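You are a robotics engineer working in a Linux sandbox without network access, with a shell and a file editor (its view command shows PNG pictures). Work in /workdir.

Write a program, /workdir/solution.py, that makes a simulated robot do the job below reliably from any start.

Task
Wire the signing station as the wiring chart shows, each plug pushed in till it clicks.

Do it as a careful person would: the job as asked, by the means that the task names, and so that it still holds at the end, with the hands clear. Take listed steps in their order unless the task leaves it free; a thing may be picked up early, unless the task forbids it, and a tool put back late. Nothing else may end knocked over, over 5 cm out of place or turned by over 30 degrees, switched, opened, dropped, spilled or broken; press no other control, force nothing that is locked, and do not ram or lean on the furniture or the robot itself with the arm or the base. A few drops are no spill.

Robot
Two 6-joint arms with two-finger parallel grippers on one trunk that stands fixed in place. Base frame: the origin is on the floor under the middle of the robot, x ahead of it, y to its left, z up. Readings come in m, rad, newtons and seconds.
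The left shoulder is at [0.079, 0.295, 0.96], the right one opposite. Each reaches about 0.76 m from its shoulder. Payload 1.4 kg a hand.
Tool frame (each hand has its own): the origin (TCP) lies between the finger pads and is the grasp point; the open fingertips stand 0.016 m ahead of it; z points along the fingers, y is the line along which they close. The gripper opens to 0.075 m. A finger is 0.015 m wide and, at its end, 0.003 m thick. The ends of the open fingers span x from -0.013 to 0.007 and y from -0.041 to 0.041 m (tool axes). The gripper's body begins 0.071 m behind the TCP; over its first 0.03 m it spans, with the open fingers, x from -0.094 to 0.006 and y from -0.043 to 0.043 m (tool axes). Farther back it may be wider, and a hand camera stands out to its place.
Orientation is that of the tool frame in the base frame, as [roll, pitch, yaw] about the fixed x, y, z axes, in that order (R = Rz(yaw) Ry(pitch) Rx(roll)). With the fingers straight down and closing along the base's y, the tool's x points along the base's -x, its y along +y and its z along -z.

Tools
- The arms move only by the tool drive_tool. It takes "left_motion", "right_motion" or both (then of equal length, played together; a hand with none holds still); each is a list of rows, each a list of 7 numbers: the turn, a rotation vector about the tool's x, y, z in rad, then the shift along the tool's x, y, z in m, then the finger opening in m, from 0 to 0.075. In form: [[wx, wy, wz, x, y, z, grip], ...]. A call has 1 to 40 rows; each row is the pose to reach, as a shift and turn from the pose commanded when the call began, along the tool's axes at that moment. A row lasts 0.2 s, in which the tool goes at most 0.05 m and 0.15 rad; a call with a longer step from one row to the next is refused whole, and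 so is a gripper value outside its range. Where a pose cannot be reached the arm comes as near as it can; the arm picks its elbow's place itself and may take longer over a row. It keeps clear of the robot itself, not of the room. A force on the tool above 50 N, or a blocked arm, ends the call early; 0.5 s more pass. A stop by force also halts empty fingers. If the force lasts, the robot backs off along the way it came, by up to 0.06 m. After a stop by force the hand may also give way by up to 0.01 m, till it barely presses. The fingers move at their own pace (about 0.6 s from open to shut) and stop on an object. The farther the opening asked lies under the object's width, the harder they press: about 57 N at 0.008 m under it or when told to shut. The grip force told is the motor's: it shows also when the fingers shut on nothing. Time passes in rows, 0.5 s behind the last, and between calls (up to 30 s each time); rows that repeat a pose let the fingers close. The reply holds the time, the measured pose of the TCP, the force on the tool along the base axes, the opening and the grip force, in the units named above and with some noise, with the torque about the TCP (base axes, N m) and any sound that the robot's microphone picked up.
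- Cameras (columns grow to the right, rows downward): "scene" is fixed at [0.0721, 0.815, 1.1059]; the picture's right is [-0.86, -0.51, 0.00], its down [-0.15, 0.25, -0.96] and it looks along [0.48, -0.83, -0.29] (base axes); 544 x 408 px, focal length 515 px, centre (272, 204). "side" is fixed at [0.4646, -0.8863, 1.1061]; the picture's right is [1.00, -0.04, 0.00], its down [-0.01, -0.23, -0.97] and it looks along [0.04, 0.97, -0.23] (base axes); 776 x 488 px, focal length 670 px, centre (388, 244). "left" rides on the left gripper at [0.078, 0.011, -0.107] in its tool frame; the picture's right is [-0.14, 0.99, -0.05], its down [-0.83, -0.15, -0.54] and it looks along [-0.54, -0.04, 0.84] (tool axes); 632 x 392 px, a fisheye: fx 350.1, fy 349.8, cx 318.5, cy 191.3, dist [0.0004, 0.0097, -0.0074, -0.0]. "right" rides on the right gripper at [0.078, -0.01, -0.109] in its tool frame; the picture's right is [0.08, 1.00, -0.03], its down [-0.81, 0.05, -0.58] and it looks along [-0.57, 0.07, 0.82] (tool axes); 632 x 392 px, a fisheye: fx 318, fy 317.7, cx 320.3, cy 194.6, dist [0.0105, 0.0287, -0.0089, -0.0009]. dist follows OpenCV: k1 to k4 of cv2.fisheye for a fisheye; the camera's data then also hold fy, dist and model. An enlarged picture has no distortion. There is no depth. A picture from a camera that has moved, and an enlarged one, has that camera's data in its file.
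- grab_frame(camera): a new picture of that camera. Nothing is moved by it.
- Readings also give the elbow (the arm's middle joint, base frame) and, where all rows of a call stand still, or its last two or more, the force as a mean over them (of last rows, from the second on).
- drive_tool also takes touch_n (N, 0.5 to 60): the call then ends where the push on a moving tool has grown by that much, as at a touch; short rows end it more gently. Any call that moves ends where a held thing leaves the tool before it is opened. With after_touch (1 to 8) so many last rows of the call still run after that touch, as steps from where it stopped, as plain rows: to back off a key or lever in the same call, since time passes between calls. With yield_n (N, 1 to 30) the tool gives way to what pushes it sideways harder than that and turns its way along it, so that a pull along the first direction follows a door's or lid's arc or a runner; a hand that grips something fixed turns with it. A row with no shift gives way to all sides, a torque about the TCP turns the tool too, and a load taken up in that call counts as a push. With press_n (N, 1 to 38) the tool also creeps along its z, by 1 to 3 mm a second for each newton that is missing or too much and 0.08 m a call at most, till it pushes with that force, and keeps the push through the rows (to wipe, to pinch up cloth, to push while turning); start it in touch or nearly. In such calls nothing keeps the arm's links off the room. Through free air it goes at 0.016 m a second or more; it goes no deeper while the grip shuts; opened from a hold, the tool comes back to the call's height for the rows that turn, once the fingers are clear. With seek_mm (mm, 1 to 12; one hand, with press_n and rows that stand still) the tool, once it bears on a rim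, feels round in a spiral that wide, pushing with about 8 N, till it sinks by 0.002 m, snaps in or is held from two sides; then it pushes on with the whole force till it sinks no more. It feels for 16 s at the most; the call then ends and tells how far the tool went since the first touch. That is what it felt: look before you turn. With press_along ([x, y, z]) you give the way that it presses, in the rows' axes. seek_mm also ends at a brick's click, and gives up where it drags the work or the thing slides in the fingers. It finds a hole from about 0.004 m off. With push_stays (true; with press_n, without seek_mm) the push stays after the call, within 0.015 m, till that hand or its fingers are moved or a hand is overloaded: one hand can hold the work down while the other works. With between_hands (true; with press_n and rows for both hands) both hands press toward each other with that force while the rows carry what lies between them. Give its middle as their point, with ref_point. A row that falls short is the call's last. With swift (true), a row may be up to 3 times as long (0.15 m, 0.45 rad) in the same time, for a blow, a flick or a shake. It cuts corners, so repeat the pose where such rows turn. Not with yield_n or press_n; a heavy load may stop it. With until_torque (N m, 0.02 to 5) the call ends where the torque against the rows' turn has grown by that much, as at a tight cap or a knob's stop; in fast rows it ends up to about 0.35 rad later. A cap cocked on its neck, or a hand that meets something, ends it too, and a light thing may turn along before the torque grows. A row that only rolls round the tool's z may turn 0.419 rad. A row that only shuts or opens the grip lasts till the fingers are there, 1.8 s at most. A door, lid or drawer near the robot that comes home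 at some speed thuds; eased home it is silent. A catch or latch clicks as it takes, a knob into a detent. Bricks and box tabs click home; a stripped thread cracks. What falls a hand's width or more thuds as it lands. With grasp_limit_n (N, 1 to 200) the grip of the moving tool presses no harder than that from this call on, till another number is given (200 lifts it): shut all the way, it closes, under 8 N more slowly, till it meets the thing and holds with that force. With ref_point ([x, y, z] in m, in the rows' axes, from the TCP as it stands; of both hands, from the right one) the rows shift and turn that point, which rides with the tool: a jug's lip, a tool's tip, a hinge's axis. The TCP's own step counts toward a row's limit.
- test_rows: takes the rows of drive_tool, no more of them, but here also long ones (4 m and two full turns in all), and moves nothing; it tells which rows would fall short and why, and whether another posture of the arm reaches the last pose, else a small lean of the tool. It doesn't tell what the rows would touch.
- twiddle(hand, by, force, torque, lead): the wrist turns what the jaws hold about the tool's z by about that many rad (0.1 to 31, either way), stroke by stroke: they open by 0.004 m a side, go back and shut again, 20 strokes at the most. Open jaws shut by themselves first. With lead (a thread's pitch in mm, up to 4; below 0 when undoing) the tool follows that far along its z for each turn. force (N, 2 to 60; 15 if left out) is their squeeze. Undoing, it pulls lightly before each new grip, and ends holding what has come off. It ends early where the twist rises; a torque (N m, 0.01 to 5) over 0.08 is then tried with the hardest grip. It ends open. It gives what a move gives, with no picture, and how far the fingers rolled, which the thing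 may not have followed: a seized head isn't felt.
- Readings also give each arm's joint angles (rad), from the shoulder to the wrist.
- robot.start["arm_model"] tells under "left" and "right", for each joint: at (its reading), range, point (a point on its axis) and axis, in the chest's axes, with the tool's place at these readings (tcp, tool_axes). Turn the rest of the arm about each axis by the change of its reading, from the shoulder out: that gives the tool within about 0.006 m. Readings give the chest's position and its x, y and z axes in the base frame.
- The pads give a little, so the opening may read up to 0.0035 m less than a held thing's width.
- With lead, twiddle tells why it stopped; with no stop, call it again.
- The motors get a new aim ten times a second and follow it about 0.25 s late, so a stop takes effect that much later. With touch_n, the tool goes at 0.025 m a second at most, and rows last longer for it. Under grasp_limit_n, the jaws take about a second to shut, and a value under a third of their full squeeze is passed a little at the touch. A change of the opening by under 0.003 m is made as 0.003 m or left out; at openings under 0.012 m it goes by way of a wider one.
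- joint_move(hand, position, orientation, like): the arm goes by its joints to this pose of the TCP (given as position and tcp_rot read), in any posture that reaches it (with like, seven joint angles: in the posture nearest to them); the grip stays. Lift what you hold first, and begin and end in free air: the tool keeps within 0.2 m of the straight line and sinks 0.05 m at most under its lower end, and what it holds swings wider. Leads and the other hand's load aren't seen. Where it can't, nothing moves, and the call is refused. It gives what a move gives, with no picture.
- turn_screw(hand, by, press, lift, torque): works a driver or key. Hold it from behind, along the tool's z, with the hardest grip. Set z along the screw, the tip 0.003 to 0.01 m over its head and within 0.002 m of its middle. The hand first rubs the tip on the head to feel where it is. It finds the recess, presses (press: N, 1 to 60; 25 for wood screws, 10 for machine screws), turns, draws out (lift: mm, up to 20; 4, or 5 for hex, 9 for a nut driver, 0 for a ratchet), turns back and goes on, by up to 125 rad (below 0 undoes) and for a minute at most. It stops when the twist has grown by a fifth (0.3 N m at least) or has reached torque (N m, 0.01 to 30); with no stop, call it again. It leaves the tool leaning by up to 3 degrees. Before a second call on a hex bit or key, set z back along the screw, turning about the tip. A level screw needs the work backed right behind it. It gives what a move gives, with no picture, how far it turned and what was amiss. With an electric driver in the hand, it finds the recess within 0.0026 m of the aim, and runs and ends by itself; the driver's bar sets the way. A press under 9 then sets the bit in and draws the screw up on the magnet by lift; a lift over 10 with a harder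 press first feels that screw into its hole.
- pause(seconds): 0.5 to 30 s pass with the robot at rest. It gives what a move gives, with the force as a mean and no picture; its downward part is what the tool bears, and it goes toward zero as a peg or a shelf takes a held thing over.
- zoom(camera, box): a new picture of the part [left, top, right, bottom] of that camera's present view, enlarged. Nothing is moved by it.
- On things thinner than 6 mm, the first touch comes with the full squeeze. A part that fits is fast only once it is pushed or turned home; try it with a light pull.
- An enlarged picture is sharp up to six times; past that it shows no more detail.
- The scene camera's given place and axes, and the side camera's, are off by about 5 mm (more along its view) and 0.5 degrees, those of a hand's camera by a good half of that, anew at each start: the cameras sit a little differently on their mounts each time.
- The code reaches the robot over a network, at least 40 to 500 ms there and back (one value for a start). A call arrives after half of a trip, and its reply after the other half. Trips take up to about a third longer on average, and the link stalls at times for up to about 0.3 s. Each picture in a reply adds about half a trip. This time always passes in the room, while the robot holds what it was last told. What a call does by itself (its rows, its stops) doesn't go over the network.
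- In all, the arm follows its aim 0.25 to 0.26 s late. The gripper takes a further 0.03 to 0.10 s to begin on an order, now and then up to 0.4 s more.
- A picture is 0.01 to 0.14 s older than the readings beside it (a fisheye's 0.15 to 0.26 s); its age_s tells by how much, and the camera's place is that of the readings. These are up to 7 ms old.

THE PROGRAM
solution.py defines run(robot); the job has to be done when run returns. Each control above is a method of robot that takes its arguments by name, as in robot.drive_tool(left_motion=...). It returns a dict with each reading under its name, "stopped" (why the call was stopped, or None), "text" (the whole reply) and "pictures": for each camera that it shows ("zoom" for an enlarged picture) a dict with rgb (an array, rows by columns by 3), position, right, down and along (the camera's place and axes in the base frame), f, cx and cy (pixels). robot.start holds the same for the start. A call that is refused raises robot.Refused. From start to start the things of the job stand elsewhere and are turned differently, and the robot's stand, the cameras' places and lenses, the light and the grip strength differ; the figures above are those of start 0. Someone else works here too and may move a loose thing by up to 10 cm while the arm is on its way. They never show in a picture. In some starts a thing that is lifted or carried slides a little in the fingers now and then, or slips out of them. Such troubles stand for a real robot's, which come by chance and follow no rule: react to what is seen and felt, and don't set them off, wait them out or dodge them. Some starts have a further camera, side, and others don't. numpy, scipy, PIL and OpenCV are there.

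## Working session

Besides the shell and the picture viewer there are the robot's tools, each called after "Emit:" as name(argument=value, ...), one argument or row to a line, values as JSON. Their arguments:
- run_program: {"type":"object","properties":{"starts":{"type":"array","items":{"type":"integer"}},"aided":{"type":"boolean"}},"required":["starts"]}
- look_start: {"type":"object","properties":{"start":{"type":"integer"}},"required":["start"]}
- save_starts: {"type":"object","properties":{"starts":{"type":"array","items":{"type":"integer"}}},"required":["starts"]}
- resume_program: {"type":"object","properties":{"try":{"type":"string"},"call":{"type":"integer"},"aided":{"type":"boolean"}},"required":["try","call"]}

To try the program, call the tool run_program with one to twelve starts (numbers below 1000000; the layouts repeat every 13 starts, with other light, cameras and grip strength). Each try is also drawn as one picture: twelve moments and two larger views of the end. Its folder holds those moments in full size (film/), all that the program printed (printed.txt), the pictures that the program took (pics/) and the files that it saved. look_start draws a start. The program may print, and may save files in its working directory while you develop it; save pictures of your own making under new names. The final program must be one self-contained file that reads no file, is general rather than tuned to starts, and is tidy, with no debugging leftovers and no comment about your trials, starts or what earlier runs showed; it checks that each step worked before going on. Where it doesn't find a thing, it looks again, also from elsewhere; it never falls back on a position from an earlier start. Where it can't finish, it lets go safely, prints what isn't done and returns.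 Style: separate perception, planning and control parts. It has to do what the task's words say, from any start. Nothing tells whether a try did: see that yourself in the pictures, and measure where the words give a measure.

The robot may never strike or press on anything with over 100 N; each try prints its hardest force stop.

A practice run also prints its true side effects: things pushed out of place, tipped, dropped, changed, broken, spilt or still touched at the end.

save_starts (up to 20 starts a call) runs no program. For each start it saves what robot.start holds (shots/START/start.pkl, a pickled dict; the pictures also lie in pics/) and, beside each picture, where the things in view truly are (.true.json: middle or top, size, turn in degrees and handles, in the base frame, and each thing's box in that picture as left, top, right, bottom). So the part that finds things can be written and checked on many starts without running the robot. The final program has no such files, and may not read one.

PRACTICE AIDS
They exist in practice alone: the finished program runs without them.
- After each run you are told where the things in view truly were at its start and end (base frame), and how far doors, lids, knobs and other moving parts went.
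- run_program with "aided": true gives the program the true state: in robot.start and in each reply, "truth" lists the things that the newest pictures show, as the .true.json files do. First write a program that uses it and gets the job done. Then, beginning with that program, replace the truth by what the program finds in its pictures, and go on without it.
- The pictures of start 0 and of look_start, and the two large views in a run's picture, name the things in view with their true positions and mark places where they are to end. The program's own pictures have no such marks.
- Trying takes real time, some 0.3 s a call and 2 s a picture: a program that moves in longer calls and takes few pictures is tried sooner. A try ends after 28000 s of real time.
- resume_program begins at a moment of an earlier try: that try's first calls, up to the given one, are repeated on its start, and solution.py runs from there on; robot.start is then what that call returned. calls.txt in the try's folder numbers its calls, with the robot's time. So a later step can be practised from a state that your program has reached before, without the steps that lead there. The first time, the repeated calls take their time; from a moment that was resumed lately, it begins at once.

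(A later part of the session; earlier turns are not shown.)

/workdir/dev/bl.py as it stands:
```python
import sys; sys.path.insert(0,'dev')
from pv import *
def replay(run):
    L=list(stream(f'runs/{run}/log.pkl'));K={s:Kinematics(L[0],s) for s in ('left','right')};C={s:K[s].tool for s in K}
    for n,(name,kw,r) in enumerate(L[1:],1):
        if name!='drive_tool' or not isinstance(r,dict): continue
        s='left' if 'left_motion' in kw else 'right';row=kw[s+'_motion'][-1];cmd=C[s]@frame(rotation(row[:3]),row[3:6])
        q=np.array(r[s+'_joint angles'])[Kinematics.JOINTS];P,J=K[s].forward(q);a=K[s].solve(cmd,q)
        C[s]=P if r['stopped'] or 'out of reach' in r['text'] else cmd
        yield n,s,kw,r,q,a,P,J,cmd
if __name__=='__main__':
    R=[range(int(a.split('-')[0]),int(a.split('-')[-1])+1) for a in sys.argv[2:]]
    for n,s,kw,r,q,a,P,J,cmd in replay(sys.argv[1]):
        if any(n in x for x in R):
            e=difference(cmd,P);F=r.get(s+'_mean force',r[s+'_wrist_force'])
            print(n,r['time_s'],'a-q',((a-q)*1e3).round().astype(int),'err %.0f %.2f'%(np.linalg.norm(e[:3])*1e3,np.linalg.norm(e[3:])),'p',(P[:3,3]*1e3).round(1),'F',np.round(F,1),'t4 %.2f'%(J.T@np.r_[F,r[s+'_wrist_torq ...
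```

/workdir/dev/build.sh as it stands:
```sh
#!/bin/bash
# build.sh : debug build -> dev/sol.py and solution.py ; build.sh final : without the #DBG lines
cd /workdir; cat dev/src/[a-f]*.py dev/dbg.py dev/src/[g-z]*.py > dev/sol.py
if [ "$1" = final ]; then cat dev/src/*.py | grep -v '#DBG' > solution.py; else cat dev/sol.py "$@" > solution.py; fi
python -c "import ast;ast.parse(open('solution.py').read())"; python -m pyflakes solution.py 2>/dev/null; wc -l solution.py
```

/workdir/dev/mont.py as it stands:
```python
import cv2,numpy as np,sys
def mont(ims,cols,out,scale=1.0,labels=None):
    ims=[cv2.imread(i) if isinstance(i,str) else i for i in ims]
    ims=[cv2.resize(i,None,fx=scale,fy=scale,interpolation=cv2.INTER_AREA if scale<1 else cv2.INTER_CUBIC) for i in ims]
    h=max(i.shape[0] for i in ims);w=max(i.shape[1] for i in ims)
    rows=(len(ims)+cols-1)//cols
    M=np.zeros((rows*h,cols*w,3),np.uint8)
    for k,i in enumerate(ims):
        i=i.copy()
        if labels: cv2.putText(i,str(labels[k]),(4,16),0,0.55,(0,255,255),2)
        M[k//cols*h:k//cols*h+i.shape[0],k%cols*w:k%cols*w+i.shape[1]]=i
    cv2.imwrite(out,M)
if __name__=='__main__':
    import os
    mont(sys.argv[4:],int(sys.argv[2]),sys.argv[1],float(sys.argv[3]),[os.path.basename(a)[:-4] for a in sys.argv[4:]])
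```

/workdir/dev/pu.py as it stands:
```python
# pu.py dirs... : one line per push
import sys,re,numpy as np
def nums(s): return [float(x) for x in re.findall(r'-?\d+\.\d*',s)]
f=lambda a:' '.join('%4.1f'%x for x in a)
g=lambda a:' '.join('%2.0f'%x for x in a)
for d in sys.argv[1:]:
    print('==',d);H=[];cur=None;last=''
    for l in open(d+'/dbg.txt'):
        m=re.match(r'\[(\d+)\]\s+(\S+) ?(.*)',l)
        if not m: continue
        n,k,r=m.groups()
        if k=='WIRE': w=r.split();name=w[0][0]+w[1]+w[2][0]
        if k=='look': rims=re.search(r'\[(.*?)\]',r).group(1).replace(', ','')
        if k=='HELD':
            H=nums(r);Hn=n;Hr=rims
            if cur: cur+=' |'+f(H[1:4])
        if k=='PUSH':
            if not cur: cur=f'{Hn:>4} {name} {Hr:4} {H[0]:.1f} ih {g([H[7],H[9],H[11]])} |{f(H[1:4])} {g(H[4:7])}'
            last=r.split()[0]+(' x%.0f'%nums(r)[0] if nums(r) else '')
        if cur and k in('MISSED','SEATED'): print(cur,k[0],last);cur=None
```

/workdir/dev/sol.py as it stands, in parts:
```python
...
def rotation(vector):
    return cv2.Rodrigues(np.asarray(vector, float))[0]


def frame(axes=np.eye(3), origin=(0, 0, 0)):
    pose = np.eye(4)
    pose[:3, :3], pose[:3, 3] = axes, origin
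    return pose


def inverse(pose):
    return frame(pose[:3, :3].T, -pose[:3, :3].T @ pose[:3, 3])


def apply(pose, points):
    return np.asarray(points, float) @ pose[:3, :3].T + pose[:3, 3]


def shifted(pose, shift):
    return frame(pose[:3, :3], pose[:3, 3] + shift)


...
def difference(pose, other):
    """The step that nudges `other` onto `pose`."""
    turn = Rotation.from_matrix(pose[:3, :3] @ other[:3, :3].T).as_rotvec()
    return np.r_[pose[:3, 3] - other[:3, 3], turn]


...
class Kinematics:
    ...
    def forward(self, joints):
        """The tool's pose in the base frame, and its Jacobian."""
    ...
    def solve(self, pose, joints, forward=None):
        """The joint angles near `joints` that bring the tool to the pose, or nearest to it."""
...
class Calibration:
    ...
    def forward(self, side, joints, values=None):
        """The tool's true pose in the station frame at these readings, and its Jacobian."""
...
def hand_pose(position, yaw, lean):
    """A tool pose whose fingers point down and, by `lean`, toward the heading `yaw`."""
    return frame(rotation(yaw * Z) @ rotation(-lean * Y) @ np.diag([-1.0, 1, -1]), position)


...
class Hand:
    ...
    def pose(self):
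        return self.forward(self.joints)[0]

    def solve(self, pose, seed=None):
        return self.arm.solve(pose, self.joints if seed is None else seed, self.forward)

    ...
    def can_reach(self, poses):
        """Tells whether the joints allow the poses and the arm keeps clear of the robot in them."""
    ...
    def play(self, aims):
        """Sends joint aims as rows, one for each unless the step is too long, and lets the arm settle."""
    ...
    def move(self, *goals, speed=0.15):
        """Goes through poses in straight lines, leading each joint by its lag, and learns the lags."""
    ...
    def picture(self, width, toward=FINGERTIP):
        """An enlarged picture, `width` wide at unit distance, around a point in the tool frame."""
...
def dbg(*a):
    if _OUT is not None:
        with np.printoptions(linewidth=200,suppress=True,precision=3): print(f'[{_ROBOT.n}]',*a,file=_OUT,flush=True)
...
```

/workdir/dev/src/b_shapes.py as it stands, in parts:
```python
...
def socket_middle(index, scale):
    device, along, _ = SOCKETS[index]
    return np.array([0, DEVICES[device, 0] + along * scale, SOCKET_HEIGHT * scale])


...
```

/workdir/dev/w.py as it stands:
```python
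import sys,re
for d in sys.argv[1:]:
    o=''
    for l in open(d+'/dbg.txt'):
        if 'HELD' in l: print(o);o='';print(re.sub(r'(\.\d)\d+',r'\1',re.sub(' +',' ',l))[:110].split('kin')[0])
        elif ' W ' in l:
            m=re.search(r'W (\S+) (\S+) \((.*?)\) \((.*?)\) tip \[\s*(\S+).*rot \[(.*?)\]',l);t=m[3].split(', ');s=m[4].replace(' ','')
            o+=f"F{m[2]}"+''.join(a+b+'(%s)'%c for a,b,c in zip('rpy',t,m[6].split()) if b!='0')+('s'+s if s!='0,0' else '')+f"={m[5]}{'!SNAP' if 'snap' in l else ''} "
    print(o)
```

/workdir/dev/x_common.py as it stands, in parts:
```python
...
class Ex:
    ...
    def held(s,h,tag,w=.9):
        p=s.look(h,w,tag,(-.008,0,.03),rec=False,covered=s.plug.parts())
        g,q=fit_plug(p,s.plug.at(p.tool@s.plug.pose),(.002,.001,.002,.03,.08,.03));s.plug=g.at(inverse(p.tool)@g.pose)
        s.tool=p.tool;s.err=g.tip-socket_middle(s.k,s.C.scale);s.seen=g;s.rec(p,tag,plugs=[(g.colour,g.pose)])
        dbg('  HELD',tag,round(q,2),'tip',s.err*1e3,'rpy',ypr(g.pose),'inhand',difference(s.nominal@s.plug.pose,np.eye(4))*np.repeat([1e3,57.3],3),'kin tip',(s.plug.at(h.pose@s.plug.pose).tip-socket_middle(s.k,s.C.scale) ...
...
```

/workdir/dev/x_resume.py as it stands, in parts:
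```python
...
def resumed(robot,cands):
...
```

```bash
cd /workdir && python dev/pu.py runs/012_* | head -100; ls runs/012_start0; cat shots/0/pics/*scene.true.json | head -c 3000
```

```text
== runs/012_start0
  39 b5r 345  0.9 ih -3  2  3 |-2.7 -0.5 -0.7 -0  0 -0 | 1.1 -0.2  0.6 | 4.2 -0.3  1.0 M 22 x14
  60 b5r 345  1.0 ih -3  2  5 |-3.6 -0.4 -0.6 -0 -1 -0 | 0.7 -0.2  1.0 | 4.0 -0.6  2.9 M 22 x11
  79 b5r 345  1.0 ih -3  1  4 |-0.8  0.4 -0.6 -0 -1 -0 | 1.6 -0.1  0.9 | 4.4 -0.3  2.1 M 22 x13
 108 b5r 345  1.0 ih -3  2  5 |-2.6 -0.6 -0.4  0  0 -0 | 1.0 -0.2  1.0 | 4.0 -0.4  2.1 M 22 x13
 129 b5r 345  1.0 ih -4  2  7 |-4.0 -0.6 -2.1 -0  0 -0 | 0.2  0.1  0.8 | 3.3 -0.7  2.4 M 22 x10
 158 b5r 34   0.9 ih -4  2  7 |-1.3  0.2  1.2 -1 -2 -0 | 0.2 -0.0  1.4 | 1.7  1.8  0.7 M 22 x9
 212 b5l 3456 1.0 ih -2  1  3 |-2.6  0.3 -0.1  0 -0 -0 | 1.4  0.5  0.8 | 5.0  1.2  2.7 S 25 x20
 255 b6r 6    1.0 ih -2  2  3 |-1.6 -0.1 -0.9  0  2  0 | 1.7 -0.1  0.3 | 7.2 -0.6  1.4 S 16 x16
 291 y1l 12   1.0 ih  0  1  0 |-3.6  0.5 -0.7 -0 -0  0 | 0.8  0.0  0.8 | 3.2  0.0  2.0 M 34 x9
 441 r4l 234  0.8 ih  0  0 -2 |-3.8 -0.1 -0.1 -0 -1  0 | 0.6 -0.2  1.1 | 2.9  0.5  1.9 S 10 x9
 479 r7r 7    0.8 ih -2  2  1 |-2.8  0.1 -0.1 -0 -0 -0 | 1.3 -0.2  1.0 | 5.1 -0.6  0.7 S 13 x12
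 510 w0l 0    1.0 ih  2 -0  0 |-2.4  0.3 -0.9 -0  0  0 | 1.9 -0.4  1.0 | 3.6 -0.8  0.8 S 19 x11
 547 w3l 23   1.0 ih -0  1  6 |-3.0 -0.0 -0.7  0 -0 -0 | 0.5 -0.5  0.6 | 2.8 -0.0  0.3 S 16 x13
 592 y2l 2    0.8 ih 10 -4 -0 |-2.6 -0.3 -0.9 -1  0 -1 | 5.5 -1.6  4.6 | 8.0 -1.2  3.2 M 22 x13
 619 y2l 2    0.9 ih 11 -5 -1 |-3.6 -0.5 -0.1 -0  0 -0 | 6.1 -0.5  4.0 | 8.4  0.6  4.1 M 22 x14
 638 y2l      0.8 ih 10 -4 -0 |-2.2  0.4  0.1  0 -0 -0 | 5.5 -1.1  4.8 | 6.7 -0.9  4.4 M 22 x13
 657 y2l      0.9 ih 10 -4 -0 |-2.3 -1.3  0.5 -0 -0  0 | 5.5 -2.9  4.9 | 7.8 -2.3  4.9 M 22 x13
 688 y2l 2    0.7 ih  7 -3  4 |-3.6 -0.2 -1.8  0  0 -0 | 3.7  0.2  0.6 | 5.5 -1.1 -2.2 M 22 x10
 717 y2l      0.8 ih  8 -4  5 |-2.3  0.1  0.4 -0 -0 -0 | 3.6 -0.4  3.8 | 5.6  0.2  4.5 M 22 x10
 754 y1l 12   1.0 ih -2 -0  1 |-2.1 -0.3 -0.5 -0  0 -0 | 0.7 -1.3  1.0 | 2.9 -0.8  0.4 S 16 x13
 795 y2l 2    1.0 ih -2  1  0 |-2.6 -0.5 -0.9  0  0 -0 | 1.1 -0.4  0.6 | 3.3 -0.1  0.1 S 19 x15
== runs/012_start12
  34 b5r 345  1.0 ih  3  1 -1 |-3.3  0.0 -0.9 -1  0 -0 | 1.4  1.7  1.6 | 1.3  1.8  1.6 M 7
  47 b5r 345  1.0 ih  2  1 -0 |-2.2  0.1 -0.4 -1  0  0 | 2.1  0.2  0.4 | 4.4  0.0  0.2 S 19 x19
  81 b6r 6    0.9 ih -3  1  2 |-2.1  0.2 -0.3  0 -0 -0 | 1.1 -0.4  0.0 | 5.4 -1.0  1.4 M 19 x13
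 111 b6r 6    1.0 ih -0 -1  5 |-2.8  0.5 -0.2  0  1  0 | 2.7  0.1  3.4 | 2.1 -1.3  1.3 M 19 x8
 141 b6r 6    0.8 ih -3  0 11 |-3.2  0.3  0.3  0 -1 -0 |-0.3  0.9  2.5 | 0.7  0.6  1.4 M 7
 184 b6r 6    0.8 ih -2 -2 14 |-2.9  0.1 -1.3  0 -2 -1 | 0.3  0.9 -4.4 | 3.4  0.6 -5.1 S 16 x14
 224 y1l 12   1.0 ih  1  1 -1 |-3.2  0.1 -1.1  0  0 -0 | 1.4  0.1  0.6 | 3.6 -0.1  1.5 S 16 x14
 261 y2l 234  1.0 ih  0  0 -0 |-3.0  0.5 -0.1  0 -0  0 | 1.2  0.8  0.5 | 2.9  0.4  0.3 S 16 x15
 301 r4r 34   1.0 ih -4  1  4 |-2.1 -0.6 -1.2  0 -0 -0 |-1.9 -0.2 -1.0 |-1.8 -0.2 -1.2 M 7
 320 r4r 34   0.9 ih -4  1  8 |-1.4  0.4 -0.9 -0 -0 -0 |-0.4  1.1  2.4 | 0.8 -0.3  2.5 M 7
 335 r4r 34   0.9 ih -4  1  6 |-1.8  1.3  0.1 -0  1  0 |-1.6  1.5  0.0 |-1.0  1.8 -0.3 M 7
 348 r4r 34   1.0 ih -4  1  9 |-1.1 -1.1 -0.6 -0  2  0 |-0.4 -0.6  1.6 | 0.6 -0.8  2.5 M 7
 433 r4r 34   0.9 ih -4  0  1 |-2.4  0.5 -0.3  0  1  0 |-1.2 -0.4  2.3 | 0.9 -0.6  1.7 M 7
 470 r4r 34   0.8 ih -3  1 -3 |-3.1  1.3 -0.3 -0  1  0 |-1.5  1.6 -0.4 |-1.2  2.0 -0.4 M 7
 499 r4r 34   0.9 ih -4  1 -3 |-1.9 -0.4  0.0 -0 -0  1 |-1.0 -0.1  1.7 | 1.1 -0.1  1.6 M 7
 522 r4r 34   0.8 ih -3  1 -6 |-2.5  0.7 -1.5  0  1  0 |-1.3  1.7 -0.0 |-0.8  1.9 -0.2 M 7
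 545 r4r 34   1.0 ih -3  1 -3 |-2.6  0.3  0.9  0  1  0 |-1.0  0.7  1.6 | 1.4 -0.2  1.4 M 7
 579 w0l 0    0.8 ih -1  0  1 |-0.9  0.2  0.0 -0 -0 -0 | 1.4  0.3  0.7 | 3.8  0.4  0.4 S 16 x13
 610 w3l 34   1.0 ih  2  0  0 |-2.4  0.3 -0.0 -0 -0  0 | 1.3  0.5  0.3 | 3.4  0.3  0.1 S 19 x16
 647 r4r 4    1.0 ih -4  2  1 |-3.0 -0.2 -0.1  0  0 -0 |-0.7 -0.4  1.7 | 1.9 -2.8  0.5 S 16 x12
 684 r7r 7    0.7 ih -2  1  1 |-2.0  0.4  0.2  0  0 -0 | 1.5 -0.5  1.0 | 3.8 -0.7  1.1 S 19 x15
== runs/012_start3
  41 b5l 346  1.0 ih -2  1  3 |-2.6 -0.0 -0.1 -0  2 -0 | 0.0  0.0  1.2 | 2.0  0.2  1.2 S 22 x18
  81 b6r 6    0.6 ih  0  2  3 |-2.6 -0.4 -0.1  0 -0  0 | 1.8  1.3  2.5 | 6.2 -1.0  0.5 S 16 x16
 115 y1l 12   1.0 ih -1  0  0 |-1.7 -0.1 -0.7 -0  0 -0 | 1.2 -0.5  1.1 | 2.9  0.0  2.8 M 19 x10
 153 y1l 12   1.0 ih -1 -0  4 |-0.9  1.0 -0.0 -0 -1  0 | 0.9  0.6  0.9 | 2.8  0.5  2.0 M 19 x10
 187 y1l 12   1.0 ih -1 -0  4 |-4.6 -1.3 -0.4 -0  0 -0 | 0.2 -2.0  1.0 | 0.5 -2.6 -1.3 M 7
 202 y1l 12   1.0 ih -1 -0  6 |-1.1  0.5 -1.4 -0 -0 -0 | 1.0 -0.1  0.8 | 3.6  0.0  1.9 S 16 x13
 239 y2l 234  1.0 ih -2  1  1 |-2.3 -0.3 -0.8 -0 -1 -0 | 0.4 -1.2  0.9 | 2.6  0.2  2.3 S 19 x14
 282 r7r 7    0.9 ih -1  1  2 |-2.7  0.0 -0.7  0 -0  0 | 0.7  0.3  0.4 | 4.7 -0.4  0.8 S 16 x14
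 346 w0l 0    0.8 ih  0  1  1 |-2.9  0.4 -0.6 -0  0  0 | 1.2  0.1  1.5 | 2.9 -1.5  1.4 M 19 x11
 390 w0l 0    0.8 ih -0  1  2 |-2.2  1.2 -0.2 -0  0  0 | 0.2  1.2  1.6 | 2.4 -0.7  1.4 M 19 x10
 434 w0l 0    0.8 ih -0  1  2 |-2.2 -0.1 -1.9  0 -0  0 | 0.2  0.3  1.0 | 3.4 -0.8  1.6 M 19 x10
 494 w0l 0    0.7 ih -3  2  2 |-1.7 -0.2 -0.3  0 -0 -0 | 0.7 -0.0  1.4 | 2.8 -0.6  1.4 S 22 x15
 542 r4l 34   0.8 ih -3  1  0 |-1.8  0.2 -0.2 -0  0  0 |-1.4 -0.2 -0.3 |-1.1 -0.2 -0.5 M 7
 557 r4l 34   0.9 ih -3  1  1 |-3.6  0.3 -0.9 -0  1 -0 | 0.1 -0.2  1.4 | 1.7  0.6  2.9 S 16 x13
== runs/012_start7
  45 b5r 345  1.0 ih -2  1  3 |-3.0 -0.3  0.3  0 -1  0 |-0.3  0.3  1.1 | 0.4  0.2  1.1 M 7
  58 b5r 34   1.0 ih -2  1  3 |-3.6  0.2 -0.8  0  1  0 |-0.4  0.4  1.0 | 0.3  0.1  1.1 M 7
  79 b5r 34   1.0 ih -2  1  3 |-2.5  1.1  0.2 -0 -1 -0 |-0.3 -0.3  1.0 | 0.1 -0.1  1.2 M 7
  92 b5r 345  0.9 ih -2  1  3 |-2.3 -1.3 -0.6 -0  0  0 |-0.5 -0.3  1.0 | 0.1 -0.1  1.1 M 7
 107 b5r 345  1.0 ih -2  1  3 |-2.9 -0.5 -1.6 -0 -1  0 |-0.1  0.4  0.9 | 0.1  0.2  1.1 M 7
 120 b5r 34   1.0 ih -2  1  2 |-2.9  0.4  1.3 -0 -1 -0 |-0.3 -0.2  1.1 | 1.0 -0.1  1.3 M 7
 154 b5l 3456 0.7 ih -4  2  2 |-2.2  0.1 -0.4  0  0  0 |-0.5 -0.1  1.1 | 1.8  0.2  1.1 S 25 x19
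 197 b6l 67   0.9 ih  2  1  0 |-2.5 -0.2 -0.6 -0  1 -0 | 4.1  0.2  0.1 |10.8  0.9  1.5 S 16 x23
 228 y1l 12   1.0 ih  1  1 -0 |-2.7 -0.3 -0.5 -0 -0 -0 | 0.0 -0.5  0.8 | 2.3 -0.1  1.8 S 19 x14
 264 y2l 234  0.9 ih -1 -0  0 |-1.9 -0.2  0.1 -0  0 -0 | 0.1 -0.8  0.9 | 1.4  0.2  2.5 M 7
 285 y2l 234  0.9 ih -1  0  0 |-3.9  0.7 -0.4 -0 -1  0 |-0.2 -0.8  1.1 | 1.4  0.2  2.5 M 7
 306 y2l 234  1.0 ih -2  0  0 |-4.5  0.1 -0.9 -0 -1 -0 |-0.1 -0.8  1.0 | 1.4  0.2  2.7 M 7
 327 y2l 234  0.9 ih -1  0 -0 |-2.3 -0.5 -0.2 -0  0 -0 |-0.7 -1.1  1.2 | 1.3  0.2  2.6 M 7
 354 y2l 234  0.9 ih -2  0 -0 |-2.4 -0.4 -2.1 -0  1 -0 |-0.9 -1.0 -1.0 |-0.8 -1.1 -2.1 M 7
 367 y2l 234  1.0 ih -2  0  0 |-1.8 -0.2  0.6  0 -0  0 | 0.1 -0.8  1.0 | 1.3  0.2  2.7 M 7
 398 y2l 234  0.9 ih -1  0  0 |-2.3  0.3  0.1 -0 -0 -0 | 0.2 -0.6  0.9 | 1.9  0.0  2.3 M 22 x11
 461 y2l 234  0.9 ih -1  0  1 |-2.3 -0.7 -0.1 -0 -0 -0 |-0.1 -1.2  0.9 | 2.0 -0.0  1.8 S 19 x14
 503 r7r 7    0.9 ih  1  2 -2 |-2.2 -0.4 -0.7  1  1  0 | 3.1 -0.4 -0.0 | 6.2  0.2 -1.1 M 19 x11
 527 r7r 7    0.9 ih  1  2  1 |-2.7  0.6  0.1 -0 -0  0 | 2.4  0.7  2.1 | 4.9 -0.6  1.0 M 19 x11
 559 r7r 7    1.0 ih  1  1  4 |-5.6  0.0  0.4  1  1 -0 | 1.7  0.8  4.3 | 1.9  0.7  3.4 M 19 x6
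 583 r7r 7    1.0 ih  1  1  4 |-1.8 -0.6 -0.4  0  2  1 | 3.0 -0.1  0.4 | 4.2 -0.4  0.5 M 19 x9
 609 r7r 7    1.0 ih  2 -1  9 |-1.3  0.5 -0.7  0 -0  0 | 3.5  0.9  2.5 | 6.3  0.0 -0.4 S 16 x16
 659 r4l 34   0.9 ih -1  1 -1 |-3.0  0.8 -0.9 -2  1 -0 |-0.3 -0.9  1.2 | 0.1 -0.9  1.0 M 7
 680 r4l 34   0.8 ih -2  2 -1 |-2.9 -0.2 -0.7 -0  0 -0 |-2.1 -0.3 -0.5 |-1.8 -0.2 -0.7 M 7
 709 r4l 34   0.8 ih -2  2 -1 |-1.7 -0.1 -0.1 -0 -1 -0 |-1.7 -0.1 -0.1 |-1.1 -0.1 -0.3 M 7
 734 r4l 34   0.7 ih -2  2 -2 |-3.1 -0.7 -0.7  0 -1 -0 |-1.4 -1.7  0.5 |-1.0 -1.6  0.4 M 7
 749 r4l 34   0.9 ih -2  3 -7 |-1.6  0.1 -1.5 -0 -1  0 |-1.5  0.1 -1.5 |-1.3  0.2 -1.6 M 7
 772 r4l 34   0.7 ih -2  2 -3 |-2.4  0.5  0.2 -1 -1  0 |-1.1  0.1  1.4 | 1.3  1.4  2.9 M 7
 807 r4l 34   0.9 ih -2 -0 -1 |-2.8 -0.4 -0.2 -1  1 -0 | 0.0  0.2  1.2 | 1.3  0.2  2.1 M 7
 824 r4l 34   1.0 ih -3  1  0 |-2.8  0.3  0.3 -0 -0  0 |-0.5 -1.4  0.2 | 0.1 -1.3 -0.0 M 7
 851 r4l 34   0.9 ih -4  1  7 |-3.4  0.5 -0.8 -1  1  0 |-0.7 -0.4  1.5 | 1.1  0.6  1.9 M 7
 894 r4l 34   0.9 ih -4  1  6 |-3.7  0.3 -1.8 -0 -0 -0 |-1.1  0.5  2.3 | 0.1  0.9  3.0 M 7
 923 r4l 3    0.8 ih -4  0  6 |-0.5 -0.2  1.5 -3  2  0 | 0.4 -0.4  1.2 | 2.8  0.4  1.4 M 22 x10
 970 w3l 34   0.8 ih -3 -1  4 |-3.3 -0.2 -0.7 -0 -0  0 | 0.3 -0.4  0.8 | 1.7 -0.4  0.6 M 22 x11
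1037 w3l 34   0.8 ih -3 -1  4 |-1.2 -0.9  0.1 -0  0 -0 | 0.1 -0.9  0.8 | 2.1 -0.4  0.5 S 16 x13
1100 r4l 4    1.0 ih -5 -0  0 |-3.1  0.1 -0.0 -0  0  0 |-0.8  2.2  1.3 | 2.2  3.0  1.2 S 16 x13
calls.txt
dbg.txt
film
film.png
log.pkl
pics
pp.pkl
printed.txt
solution.py
{"time_s": 0.0, "things": [{"name": "white lead", "centre": [0.279, 0.134, 0.741], "corners": [[0.299, -0.003, 0.744], [0.404, 0.004, 0.743], [0.322, 0.331, 0.743], [0.241, 0.263, 0.74]], "top_z": 0.744, "box": [299, 258, 413, 364]}, {"name": "white plug", "centre": [0.427, 0.011, 0.743], "size": [0.017, 0.011, 0.051], "yaw": -75.0, "tilt": 90, "foot_top_z": [0.738, 0.749], "box": [313, 253, 342, 263]}, {"name": "white plug", "centre": [0.339, 0.348, 0.743], "size": [0.017, 0.011, 0.051], "yaw": -45.0, "tilt": 90, "foot_top_z": [0.738, 0.749], "box": [256, 357, 299, 375]}, {"name": "yellow lead", "centre": [0.377, 0.261, 0.741], "corners": [[0.405, 0.194, 0.744], [0.439, 0.303, 0.744], [0.374, 0.303, 0.74], [0.347, 0.232, 0.74]], "top_z": 0.744, "box": [231, 300, 316, 345]}, {"name": "yellow plug", "centre": [0.428, 0.187, 0.744], "size": [0.02, 0.012, 0.051], "yaw": -108.0, "tilt": 90, "foot_top_z": [0.738, 0.75], "box": [266, 287, 292, 304]}, {"name": "yellow plug", "centre": [0.463, 0.299, 0.744], "size": [0.02, 0.012, 0.051], "yaw": -100.0, "tilt": 90, "foot_top_z": [0.738, 0.75], "box": [203, 312, 233, 331]}, {"name": "red lead", "centre": [0.358, -0.11, 0.74], "corners": [[0.39, -0.229, 0.74], [0.503, -0.199, 0.743], [0.385, 0.058, 0.743], [0.29, -0.014, 0.74]], "top_z": 0.743, "box": [336, 219, 413, 277]}, {"name": "red plug", "centre": [0.407, 0.068, 0.743], "size": [0.017, 0.011, 0.051], "yaw": -65.0, "tilt": 90, "foot_top_z": [0.738, 0.749], "box": [309, 267, 340, 276]}, {"name": "red plug", "centre":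 [0.525, -0.189, 0.743], "size": [0.017, 0.011, 0.051], "yaw": -65.0, "tilt": 90, "foot_top_z": [0.738, 0.749], "box": [313, 216, 336, 223]}, {"name": "blue lead", "centre": [0.414, -0.107, 0.741], "corners": [[0.424, -0.152, 0.74], [0.479, -0.134, 0.745], [0.429, -0.029, 0.745], [0.382, -0.081, 0.74]], "top_z": 0.745, "box": [334, 228, 374, 252]}, {"name": "blue plug", "centre": [0.449, -0.013, 0.745], "size": [0.015, 0.014, 0.055], "yaw": -51.0, "tilt": 90, "foot_top_z": [0.738, 0.752], "box": [307, 246, 337, 255]}, {"name": "blue plug", "centre": [0.499, -0.117, 0.745], "size": [0.015, 0.014, 0.055], "yaw": -50.0, "tilt": 90, "foot_top_z": [0.738, 0.752], "box": [308, 226, 334, 235]}]}
```

View /workdir/runs/012_start0/film.png

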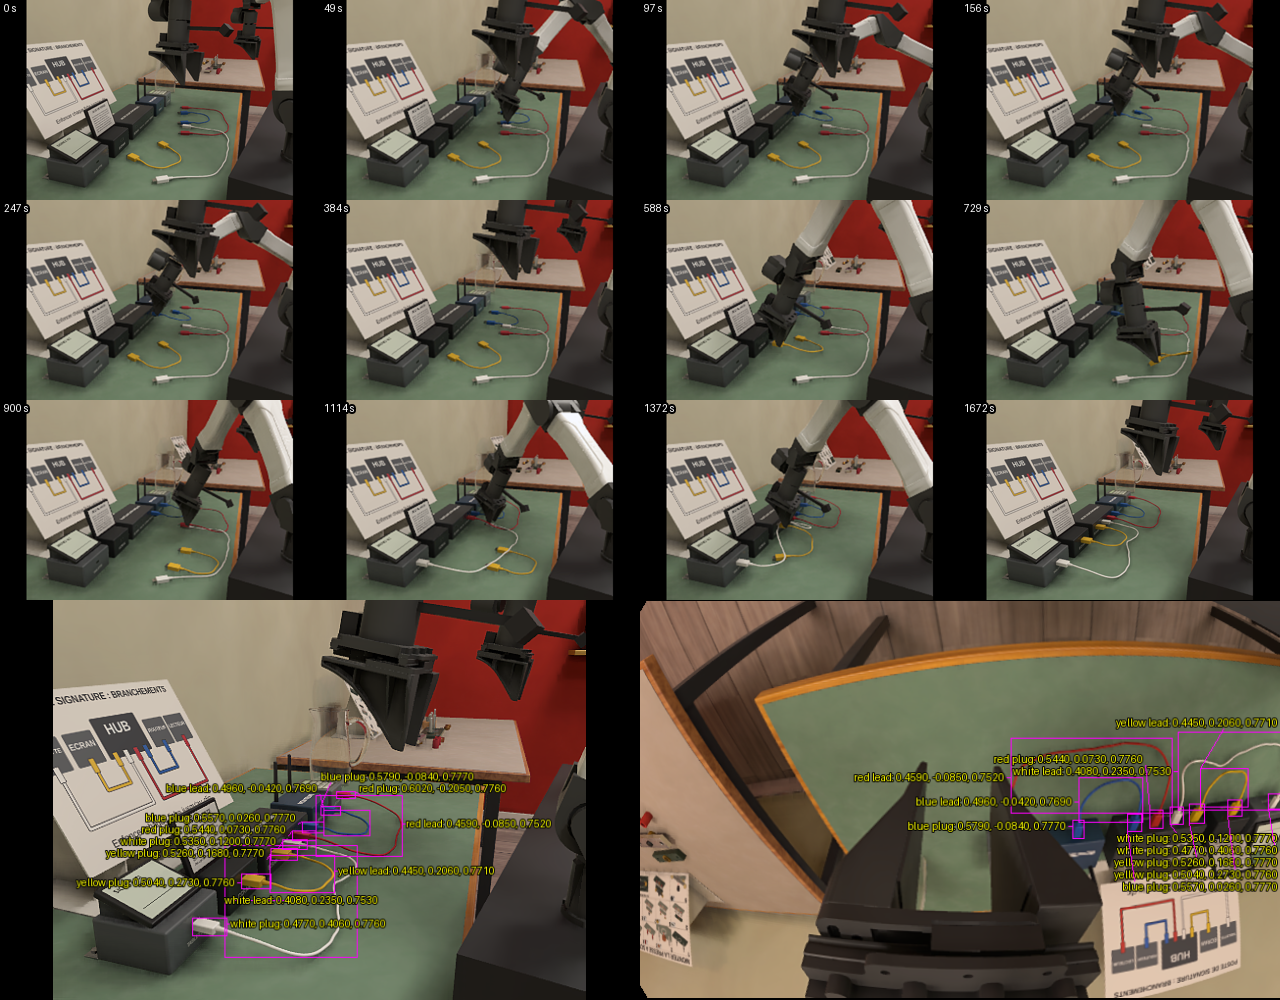

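```bash
cd /workdir && python dev/w.py runs/014_start7 runs/015_start0; export OMP_NUM_THREADS=1 OPENBLAS_NUM_THREADS=1; python dev/bl3.py 012_start0 012_start12 012_start3 012_start7
```

```text
[1] HELD 1.0 tip [-3.1 -0.2 0.4 ] rpy [ 0.2 -1.6 0.0] inhand [-1.7 -0.4 1.1 1.0 2.5 0.4] 
F1=2.2 F2=3.4 F4=4.8 F6=6.1 
[6] HELD 0.9 tip [0.5 0.0 1.1] rpy [-0.5 -0.3 0.2] inhand [-1.7 -0.4 1.1 0.9 2.7 0.3] 
F6p2(2.)=6.1 F6p4(4.2)=6.3 F6p2(3.5)=6.7 F6=6.8 F6p-2(-0.1)=6.9 F6p-4(-2.1)=6.9 F6p-2(-1.6)=6.5 F6=6.8 
[15] HELD 0.9 tip [ 1.4 -0.0 0.9] rpy [-0.6 0.0 0.5] inhand [-1.7 -0.4 1.4 1.0 3.8 0.4] 
F6y2(0.8)=7. F6y4(2.8)=7.4 F6=6.6 F6y-2(-1.)=6.3 F6y-4(-2.8)=7.6 F6=8.9 F6r2(0.3)=9.1 F6r4(1.6)=9.4 F6=8.2 F6r-2(-0.4)=8.1 F6r-4(-1.3)=7.8 F6=9.1 
[28] HELD 0.9 tip [ 3.5 -0.4 2.9] rpy [ 0.3 -2.1 -0.4] inhand [-1.8 -0.5 1.8 1.3 0.6 -0.2] 
F6s0,3=9.1 F6s0,-3=8. F6=8.7 F6s2,0=8.6 F6s-2,0=8.7 F6=8.5 
[35] HELD 0.8 tip [ 3.3 -0.5 3.1] rpy [ 0.4 -2.6 -0.5 ] inhand [-2.0 -0.5 1.9 1.3 0.4 -0.2 ] 
F8=8.9 F8p2(2.3)=9.1 F8y2(1.1)=9.8 F8p-2(0.4)=9.5 F8y-2(-0.8)=8.9 F10=10.1 F10p2(1.9)=10.1 F10y2(0.6)=10.7 F10p-2(0.2)=10.5 F10y-2(-0.9)=9.9 F12=10.6 F12p2(1.9)=10.9 F12y2(0.6)=11.8 F12p-2(0.4)=11.2 F12y-2(-1.1)=10.7 F14=12.1 F14p2(1.9)=11.8 F14y2(0.2)=12.7 F14p-2(-0.)=12.6 F14y-2(-1.1)=11.7 F16=13.3 F16p2(1.7)=13.1 F16y2(0.1)=13.7 F16p-2(-0.1)=13.5 F16y-2(-1.1)=12.9 F18=14. F18p2(1.3)=13.9 F18y2(-0.3)=14.4 F18p-2(-0.3)=14.4 F18y-2(-1.1)=13.8 F20=14.9 F20p2(1.4)=14.9 F20y2(-0.4)=15.6 F20p-2(-0.1)=15.4 F20y-2(-1.2)=14.8 
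[71] HELD 0.8 tip [11.5 -7.6 5.5] rpy [ 0.3 -2.5 -1.9] inhand [-2.0 -0.6 2.1 1.1 1.1 -0.2] 


[1] HELD 1.0 tip [-2.9 -0.5 -0.5] rpy [-0.4 0.2 -0.3] inhand [-2.9 -0.3 1.8 0.4 2.8 -0.1] 
F1=2. F2=3.6 F4=6.4 F6=9. 
[6] HELD 0.5 tip [3.8 0.0 0.5] rpy [-0.0 1.0 0.5] inhand [-3.1 -0.3 1.7 0.6 3.5 0.2] 
F6p2(1.4)=9.9 F6p4(3.4)=10.3 F6p2(2.6)=11. F6=10.8 F6p-2(-1.)=10.3 F6p-4(-2.8)=10.3 F6p-2(-2.2)=10.6 F6=11.2 
[15] HELD 0.8 tip [ 6.4 -0.2 2.6] rpy [ 0.3 -0.7 0.1] inhand [-3.1 -0.5 2.3 0.9 2.2 -0.3] 
F6y2(1.5)=10.9 F6y4(2.9)=10.8 F6=11.1 F6y-2(-0.2)=11.1 F6y-4(-2.1)=10.9 F6=10.7 F6r2(1.3)=10.8 F6r4(2.5)=10.9 F6=11. F6r-2(0.5)=13.1 F6r-4(-0.3)=13.1 F6=13. 
[28] HELD 1.0 tip [ 8.7 -0.0 0.9] rpy [-0.3 2.2 0.3] inhand [-3.2 -0.3 1.8 0.5 4.8 0.1] 
F6s0,3=13.6 F6s0,-3=12.3!SNAP F6=13.8 F6s2,0=13.6 F6s-2,0=14.1 F6=14.2 
[35] HELD 0.6 tip [9.9 0.0 0.7] rpy [0.0 2.7 0.3] inhand [-3.4 -0.4 2.1 0.4 5.7 0.1] 
F8=14.8 F8p2(0.8)=15.7 F8y2(1.2)=14.8 F8p-2(-1.3)=14.6 F8y-2(-0.)=15. F10=15.9 F10p2(0.6)=16.4 F10y2(1.1)=15.4 F10p-2(-1.6)=15.1 F10y-2(-0.2)=15.9 F12=16.6 F12p2(0.5)=17.2 F12y2(1.1)=16. F12p-2(-1.6)=15.8 F12y-2(-0.1)=16.6 F14=17.4 F14p2(0.5)=17.8 F14y2(1.)=16.9 F14p-2(-1.6)=16.7 F14y-2(-0.2)=17.3 F16=18.2 F16p2(0.2)=18.9 F16y2(0.9)=17.8 F16p-2(-1.6)=17.2 F16y-2(-0.3)=18. F18=18.9 F18p2(0.2)=19.2 F18y2(0.7)=18.2 F18p-2(-2.1)=17.9 F18y-2(-0.4)=18.8 F20=19.2 F20p2(-0.2)=20. F20y2(0.6)=18.8 F20p-2(-2.)=18.3 F20y-2(-0.5)=19.5 
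[71] HELD 0.7 tip [10.4 0.2 0.3] rpy [0.3 3.2 0.1] inhand [-3.7 -0.4 2.2 0.3 6.3 0.1] 

c [   1.196    0.147    0.821    2.653    7.064 1360.017] [0.418 1.097 0.504]
c [0.999 0.999 0.999 1.769 1.769 1.769] [0.682 1.74  0.583]
 0   40 b5r M  1.7  2.5  4.8  4.9  6.6  6.8  8.8  8.6
 0   61 b5r M -0.5  1.4  3.5  3.9  3.9  4.2  4.9  4.2
 0   80 b5r M  1.5  4.5  4.7  5.4  6.8  7.2  7.0  7.8
 0  109 b5r M  0.9  1.9  4.0  4.6  5.7  6.5  6.1  6.9
 0  130 b5r M  1.3  1.1  4.3  4.1  4.7  5.4  5.1  4.9
 0  159 b5r M  0.6  0.5  1.6  2.2  2.2  3.0  3.0  3.4
 0  213 b5l S  1.4  4.3  4.5  5.4  5.5  7.1  6.9  6.8 10.8 11.5
12   48 b5r S  2.6  3.7  4.4  7.9  8.7  9.5 13.5 13.3
 3   42 b5l S  0.2  1.4  2.4  5.5  7.4  7.2  8.0 11.1 11.1
 7  155 b5l S  0.1  0.5  2.7  5.2  6.4  6.7  6.5  6.1 10.6 11.0
 0  256 b6r S  2.3  4.9  6.7  8.1 11.3 12.9 12.5
12   82 b6r M  1.0  4.1  5.8  6.3  8.9  8.4  9.1
12  112 b6r M  2.9  5.0  5.2  5.2  5.5  5.8  6.0
12  185 b6r S  3.7  3.5  6.4  7.3 10.7 13.9 13.3
 3   82 b6r S  2.5  4.1  6.8  8.8 10.5 13.9 13.6
 7  198 b6l S  4.6  5.1  8.5  8.5 12.2 15.1 15.0
 0  442 r4l S  0.8  2.1  3.1  5.9  7.1
12  648 r4r S -2.0 -1.3  0.1  0.5  4.6  6.4  6.4
 3  558 r4l S -0.5  0.1  0.8  1.2  4.6  7.3  7.1
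 7  924 r4l M -0.1  0.1  1.8  2.0  2.0  2.1  1.3  2.4
 7 1101 r4l S -0.3  1.0  1.9  2.1  4.5  8.1  7.9
 0  480 r7r S  0.9  2.6  3.4  5.7  9.8  9.0
12  685 r7r S  0.6  1.8  2.5  2.8  2.6  6.6  8.8  9.0
 3  283 r7r S  0.1  2.1  3.4  3.1  7.0  9.6  9.1
 7  504 r7r M  3.5  4.4  4.4  4.9  4.6  5.2  4.5
 7  528 r7r M  2.3  2.6  4.2  4.2  5.6  5.3  5.7
 7  560 r7r M  1.4  1.8  1.6  2.3  2.0  2.2  1.9
 7  584 r7r M  2.9  3.4  3.5  3.8  4.5  4.5  5.2
 7  610 r7r S  3.9  5.6  5.9  6.5 10.1 12.3 12.5
 0  511 w0l M  1.1  2.0  2.7  3.7  4.4  4.8  5.4
12  580 w0l S  1.1  2.5  3.6  3.3  6.9  8.8  9.2
 3  347 w0l M  0.8  2.1  2.2  4.6  4.8  4.6  5.0
 3  391 w0l M  0.2  2.1  2.3  4.5  4.4  4.9  5.0
 3  435 w0l M  0.3  1.8  1.9  1.9  3.8  3.8  3.7
 3  495 w0l S  0.2  1.9  1.6  3.7  3.4  3.8  3.4  8.5  8.2
 0  548 w3l S  0.6  1.8  2.5  3.2  6.0  8.2  8.5
12  611 w3l S  1.8  2.5  2.8  4.6  4.6  7.3  9.9  9.8
 7  971 w3l M  0.0  0.9  1.0  3.2  3.0  3.1  3.5  3.6
 7 1038 w3l S  0.0  0.6  1.7  1.5  5.0  7.7  7.9
 0  292 y1l M -0.0  1.6  2.6  2.4  4.9  4.8  4.1  4.1 -2.5 -2.2
 0  755 y1l S  0.5  0.6  3.1  2.4  5.7  9.3  8.8
12  225 y1l S  1.4  2.6  3.0  2.3  6.0  9.2  9.1
 3  116 y1l M  1.4  2.7  1.9  5.1  5.3  4.8  5.0
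 3  154 y1l M  1.7  2.5  2.7  4.4  5.5  5.1  5.1
 3  203 y1l S  1.0  2.6  3.0  3.9  6.4  8.6  9.2
 7  229 y1l S  0.0  1.7  1.8  2.1  2.6  6.2  8.1  8.2
 0  593 y2l M  6.1  6.4  6.5  6.0  6.1  6.4  5.8  6.2
 0  620 y2l M  6.4  6.4  6.9  6.2  6.5  6.7  6.5  6.2
 0  639 y2l M  5.2  6.0  6.5  5.9  6.2  6.2  5.5  5.4
 0  658 y2l M  5.2  5.0  4.7  5.0  5.6  4.6  4.7  4.7
 0  689 y2l M  2.5  2.0  2.5  2.7  2.2  2.9  3.1  2.5
 0  718 y2l M  3.7  4.0  4.1  4.2  3.9  4.5  3.9  3.6
 0  796 y2l S  1.4  1.5  2.0  3.7  4.0  6.9  9.1  9.4
12  262 y2l S  0.7  3.1  2.8  3.8  5.7  9.5  9.5
 3  240 y2l S  0.2  0.4  2.6  3.6  3.6  6.5  9.0  8.9
 7  399 y2l M  0.5  2.0  1.8  4.8  5.0  4.7  4.7  4.8
 7  462 y2l S -0.5  0.6  2.3  3.6  3.5  7.0  8.3  8.7
```

```bash
cd /workdir && cat dev/sw.py && cat > dev/x5.py <<'E'
FLEX=np.array([1/1000,1/1000,1/1000,1/500,1/500,1/500])
@_wrap
def run(robot):
    job=resumed(robot,[('012_start7',45),('012_start0',39),('012_start7',264),('012_start3',346)]);h=job.hand
    o=[x for x in job.hands if x is not h][0];k=min(range(8),key=lambda k:abs(socket_middle(k,job.scale)[1]-h.pose[1,3]));m=socket_middle(k,job.scale)
    for yaw,lean in ((1.3,.75),(1.2,.65),(1.1,.55)):
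        V=hand_pose((-0.075,m[1]+o.sign*.15,0.055),-o.sign*yaw,lean)
        if o.can_reach([V]): break
    o.move(shifted(V,.12*Z),V)
    def shot(tag):
        p=o.picture(.36,apply(inverse(o.pose),m-.012*X));cv2.imwrite(f'o_{_ROBOT.n:03d}_{tag}.png',p.rgb[::-1,::-1,::-1].astype(np.uint8))
    tip=job.held.tip;P0,q0,lead=h.pose,h.joints,h.aim-h.joints;t0=apply(P0,tip)
    def press(x,F,turn=(0,0,0),side=(0,0),flex=0):
        R=rotation(np.radians(turn))@P0[:3,:3];goal=h.solve(frame(R,t0+x*X-R@tip),q0);P,J=h.forward(goal);f=np.r_[F,side]
        aim=goal+lead+J.T@np.r_[f,np.cross(P[:3,:3]@tip,f)]*(1/h.STIFFNESS+flex*FLEX);h.sounds=''
        h.play(np.linspace(h.aim,aim,3)[1:]);dbg('W',x*1e3,F,turn,side,'tip',((apply(h.pose,tip)-t0)*1e3).round(1),'rot',np.degrees(difference(h.pose,P0)[3:]).round(1),'F',h.force.round(0),'dq',((h.joints-q0)*1e3).round(),'gq',((goal-q0)*1e3).round(),h.sounds)
        shot(f'F{F}_{side[0]}_{side[1]}')
    shot('start')
    for x,F in((0,1),(.003,2),(.006,4),(.008,7),(.01,10),(.013,13),(.015,16)): press(x,F)
    for s in ((0,-3),(0,-6),(0,0),(0,3),(0,0),(3,0),(-3,0),(0,0)): press(.015,16,side=s)
    for F in (12,8,4,1): press(.013,F)
E
dev/build.sh dev/x5.py
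```

```text
import sys,pickle,time,json; sys.path.insert(0,'/workdir/dev')
from sol import *
from mont import mont
np.set_printoptions(linewidth=200,suppress=True,precision=3)
def swload(s):
    st,PP,state=pickle.load(open(f'/workdir/runs/008_start{s}/sweep.pkl','rb'))
    return st,PP,state
def show(rgb,g=.7): return (255*(np.asarray(rgb)[::-1,::-1,::-1]/255.)**g).astype(np.uint8).copy()
def mk(p,mount=None): return Picture(p['data'],p['side'],p['joints'],p['gap'],p['mount'] if mount is None else mount)
def dots(im,u,c,r=1):
    for a in u: cv2.circle(im,tuple((np.clip(a,-99,2999)*8).round().astype(int)),int(r*8),c,-1,cv2.LINE_AA,3)
def overlay(p,scale=None,plugs=(),fingers=False,k=1):
    im=show(p.rgb)[::-1,::-1].copy()
    if k>1: im=cv2.resize(im,None,fx=k,fy=k,interpolation=cv2.INTER_CUBIC)
    m=lambda u:(u+.5)*k-.5
    if scale:
        u,d=p.project(station_outline(p.camera[:3,3],scale)[:,0]);dots(im,m(u[d>.03]),(0,255,255),.6)
        u,d=p.project(np.array([socket_middle(k,scale) for k in range(8)]));dots(im,m(u[d>.03]),(0,255,255))
        for o,a in dict(p.sockets).values(): dots(im,m(a),(0,0,255),.6)
    for g in plugs: dots(im,m(p.project(g.outline(p.camera[:3,3])[:,0])[0]),(255,0,255),.5);dots(im,m(p.project(g.parts()[1][4:])[0]),(255,255,0),.7)
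    if fingers: dots(im,m(p.project(np.concatenate(finger_parts(p.gap)),p.mount)[0]),(0,255,0),1)
    return im[::-1,::-1].copy()
def truth(s):
    import glob
    o={}
    for f in glob.glob(f'/workdir/shots/{s}/pics/*.true.json'):
        for t in json.load(open(f))['things']:
            if t['name'].endswith('plug'): o[tuple(t['centre'])]=t
    return list(o.values())
def oldload(f):
    LOG=pickle.load(open(f,'rb'));st=LOG[0]['r'];K={s:Kinematics(st,s) for s in ('left','right')};P=[];last={}
    for e in LOG:
        if e['kind']=='move': last[e['side']]=e['r']
        if e['kind']=='pic' and e['box'] is not None and e['cam'] in K:
            s=e['cam'];mount=inverse(K[s].tool)@camera_frame(st['pictures'][s])
            q=K[s].solve(camera_frame(e['pic'])@inverse(mount),np.array(last[s][s+'_joint angles'])[Kinematics.JOINTS])
            P.append(dict(data=e['pic'],side=s,joints=q,gap=last[s][s+'_finger_gap'],mount=mount,tag=e['tag']))
    return st,P
def startpic(st,side,f=287,tilt=0):
    d=st['pictures'][side];K=Kinematics(st,side);A=np.array([[d['f'],0,d['cx']-.5],[0,d.get('fy',d['f']),d['cy']-.5],[0,0,1.]]);B=np.array([[f,0,315.5],[0,f,315.5],[0,0,1.]])
    m=cv2.fisheye.initUndistortRectifyMap(A,np.array(d['dist'],float),np.eye(3),B,(632,632),cv2.CV_32FC1)
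    p=Picture(dict(rgb=cv2.remap(d['rgb'],*m,cv2.INTER_CUBIC,borderMode=cv2.BORDER_REPLICATE),f=f,cx=316,cy=316),side,K.rest,st[side+'_finger_gap'],inverse(K.tool)@camera_frame(d))
    p.free&=cv2.remap(np.ones(d['rgb'].shape[:2],np.uint8),*m,cv2.INTER_NEAREST);p.room=cv2.distanceTransform(p.free,cv2.DIST_L2,3);return p
def cal(st): return Calibration({a:Kinematics(st,a) for a in ('left','right')})
1409 solution.py
```

Emit:
resume_program(
  try="012_start7",
  call=45,
)

```text
start 7: the program crashed; ended at 72 s after 0 calls; force stops 0; side effects: sd blue lead a is still touched; picture: runs/016_start7/film.png
truly, at the start (base frame, m): white lead middle [0.323, 0.366, 0.747]; white plug middle [0.341, 0.181, 0.75], turned -114.0 degrees; white plug middle [0.484, 0.414, 0.75], turned -152.0 degrees; yellow lead middle [0.356, 0.306, 0.747]; yellow plug middle [0.397, 0.238, 0.75], turned -105.0 degrees; yellow plug middle [0.448, 0.327, 0.75], turned -108.0 degrees; red lead middle [0.306, -0.072, 0.747]; red plug middle [0.402, 0.119, 0.75], turned -61.0 degrees; red plug middle [0.409, -0.155, 0.75], turned -42.0 degrees; blue lead middle [0.351, 0.027, 0.748]; blue plug middle [0.443, 0.038, 0.751], turned -122.0 degrees; blue plug middle [0.385, -0.058, 0.751], turned -120.0 degrees
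truly, at the end (base frame, m): white lead middle [0.323, 0.366, 0.747]; white plug middle [0.341, 0.181, 0.75], turned -114.0 degrees; white plug middle [0.484, 0.414, 0.75], turned -152.0 degrees; yellow lead middle [0.356, 0.306, 0.747]; yellow plug middle [0.397, 0.238, 0.75], turned -105.0 degrees; yellow plug middle [0.448, 0.327, 0.75], turned -108.0 degrees; red lead middle [0.306, -0.072, 0.747]; red plug middle [0.402, 0.119, 0.75], turned -61.0 degrees; red plug middle [0.409, -0.155, 0.75], turned -42.0 degrees; blue lead middle [0.402, 0.012, 0.757]; blue plug middle [0.505, 0.061, 0.78], turned -85.0 degrees; blue plug middle [0.412, -0.093, 0.751], turned -139.0 degrees; wiring chart middle [0.788, 0.188, 0.899], turned -84.0 degrees; cream cleaner middle [0.744, -0.236, 0.852], turned 148.0 degrees
Traceback (most recent call last):
  File "solution.py", line 1060, in run
    _OUT=open('dbg.txt','w');_ROBOT=_Logged(robot);return job(_ROBOT)
                                                          ~~~^^^^^^^^
  File "solution.py", line 1392, in run
    job=resumed(robot,[('012_start7',45),('012_start0',39),('012_start7',264),('012_start3',346)]);h=job.hand
        ^^^^^^^
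NameError: name 'resumed' is not defined
```

```bash
cd /workdir && dev/build.sh dev/x_resume.py dev/x5.py
```

```text
1432 solution.py
```

Emit:
resume_program(
  try="012_start7",
  call=45,
)

```text
start 7: the program ran to its end; ended at 116 s after 41 calls; force stops 0; side effects: sd blue lead a is still touched; picture: runs/017_start7/film.png
truly, at the start (base frame, m): white lead middle [0.323, 0.366, 0.747]; white plug middle [0.341, 0.181, 0.75], turned -114.0 degrees; white plug middle [0.484, 0.414, 0.75], turned -152.0 degrees; yellow lead middle [0.356, 0.306, 0.747]; yellow plug middle [0.397, 0.238, 0.75], turned -105.0 degrees; yellow plug middle [0.448, 0.327, 0.75], turned -108.0 degrees; red lead middle [0.306, -0.072, 0.747]; red plug middle [0.402, 0.119, 0.75], turned -61.0 degrees; red plug middle [0.409, -0.155, 0.75], turned -42.0 degrees; blue lead middle [0.351, 0.027, 0.748]; blue plug middle [0.443, 0.038, 0.751], turned -122.0 degrees; blue plug middle [0.385, -0.058, 0.751], turned -120.0 degrees
truly, at the end (base frame, m): white lead middle [0.323, 0.366, 0.747]; white plug middle [0.341, 0.181, 0.75], turned -114.0 degrees; white plug middle [0.484, 0.414, 0.75], turned -152.0 degrees; yellow lead middle [0.356, 0.306, 0.747]; yellow plug middle [0.397, 0.238, 0.75], turned -105.0 degrees; yellow plug middle [0.448, 0.327, 0.75], turned -108.0 degrees; red lead middle [0.306, -0.072, 0.747]; red plug middle [0.402, 0.119, 0.75], turned -61.0 degrees; red plug middle [0.409, -0.155, 0.75], turned -42.0 degrees; blue lead middle [0.408, 0.013, 0.759]; blue plug middle [0.512, 0.062, 0.782], turned -84.0 degrees; blue plug middle [0.414, -0.093, 0.751], turned -142.0 degrees; wiring chart middle [0.788, 0.188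, 0.899], turned -84.0 degrees; cream cleaner middle [0.744, -0.236, 0.852], turned 148.0 degrees
```

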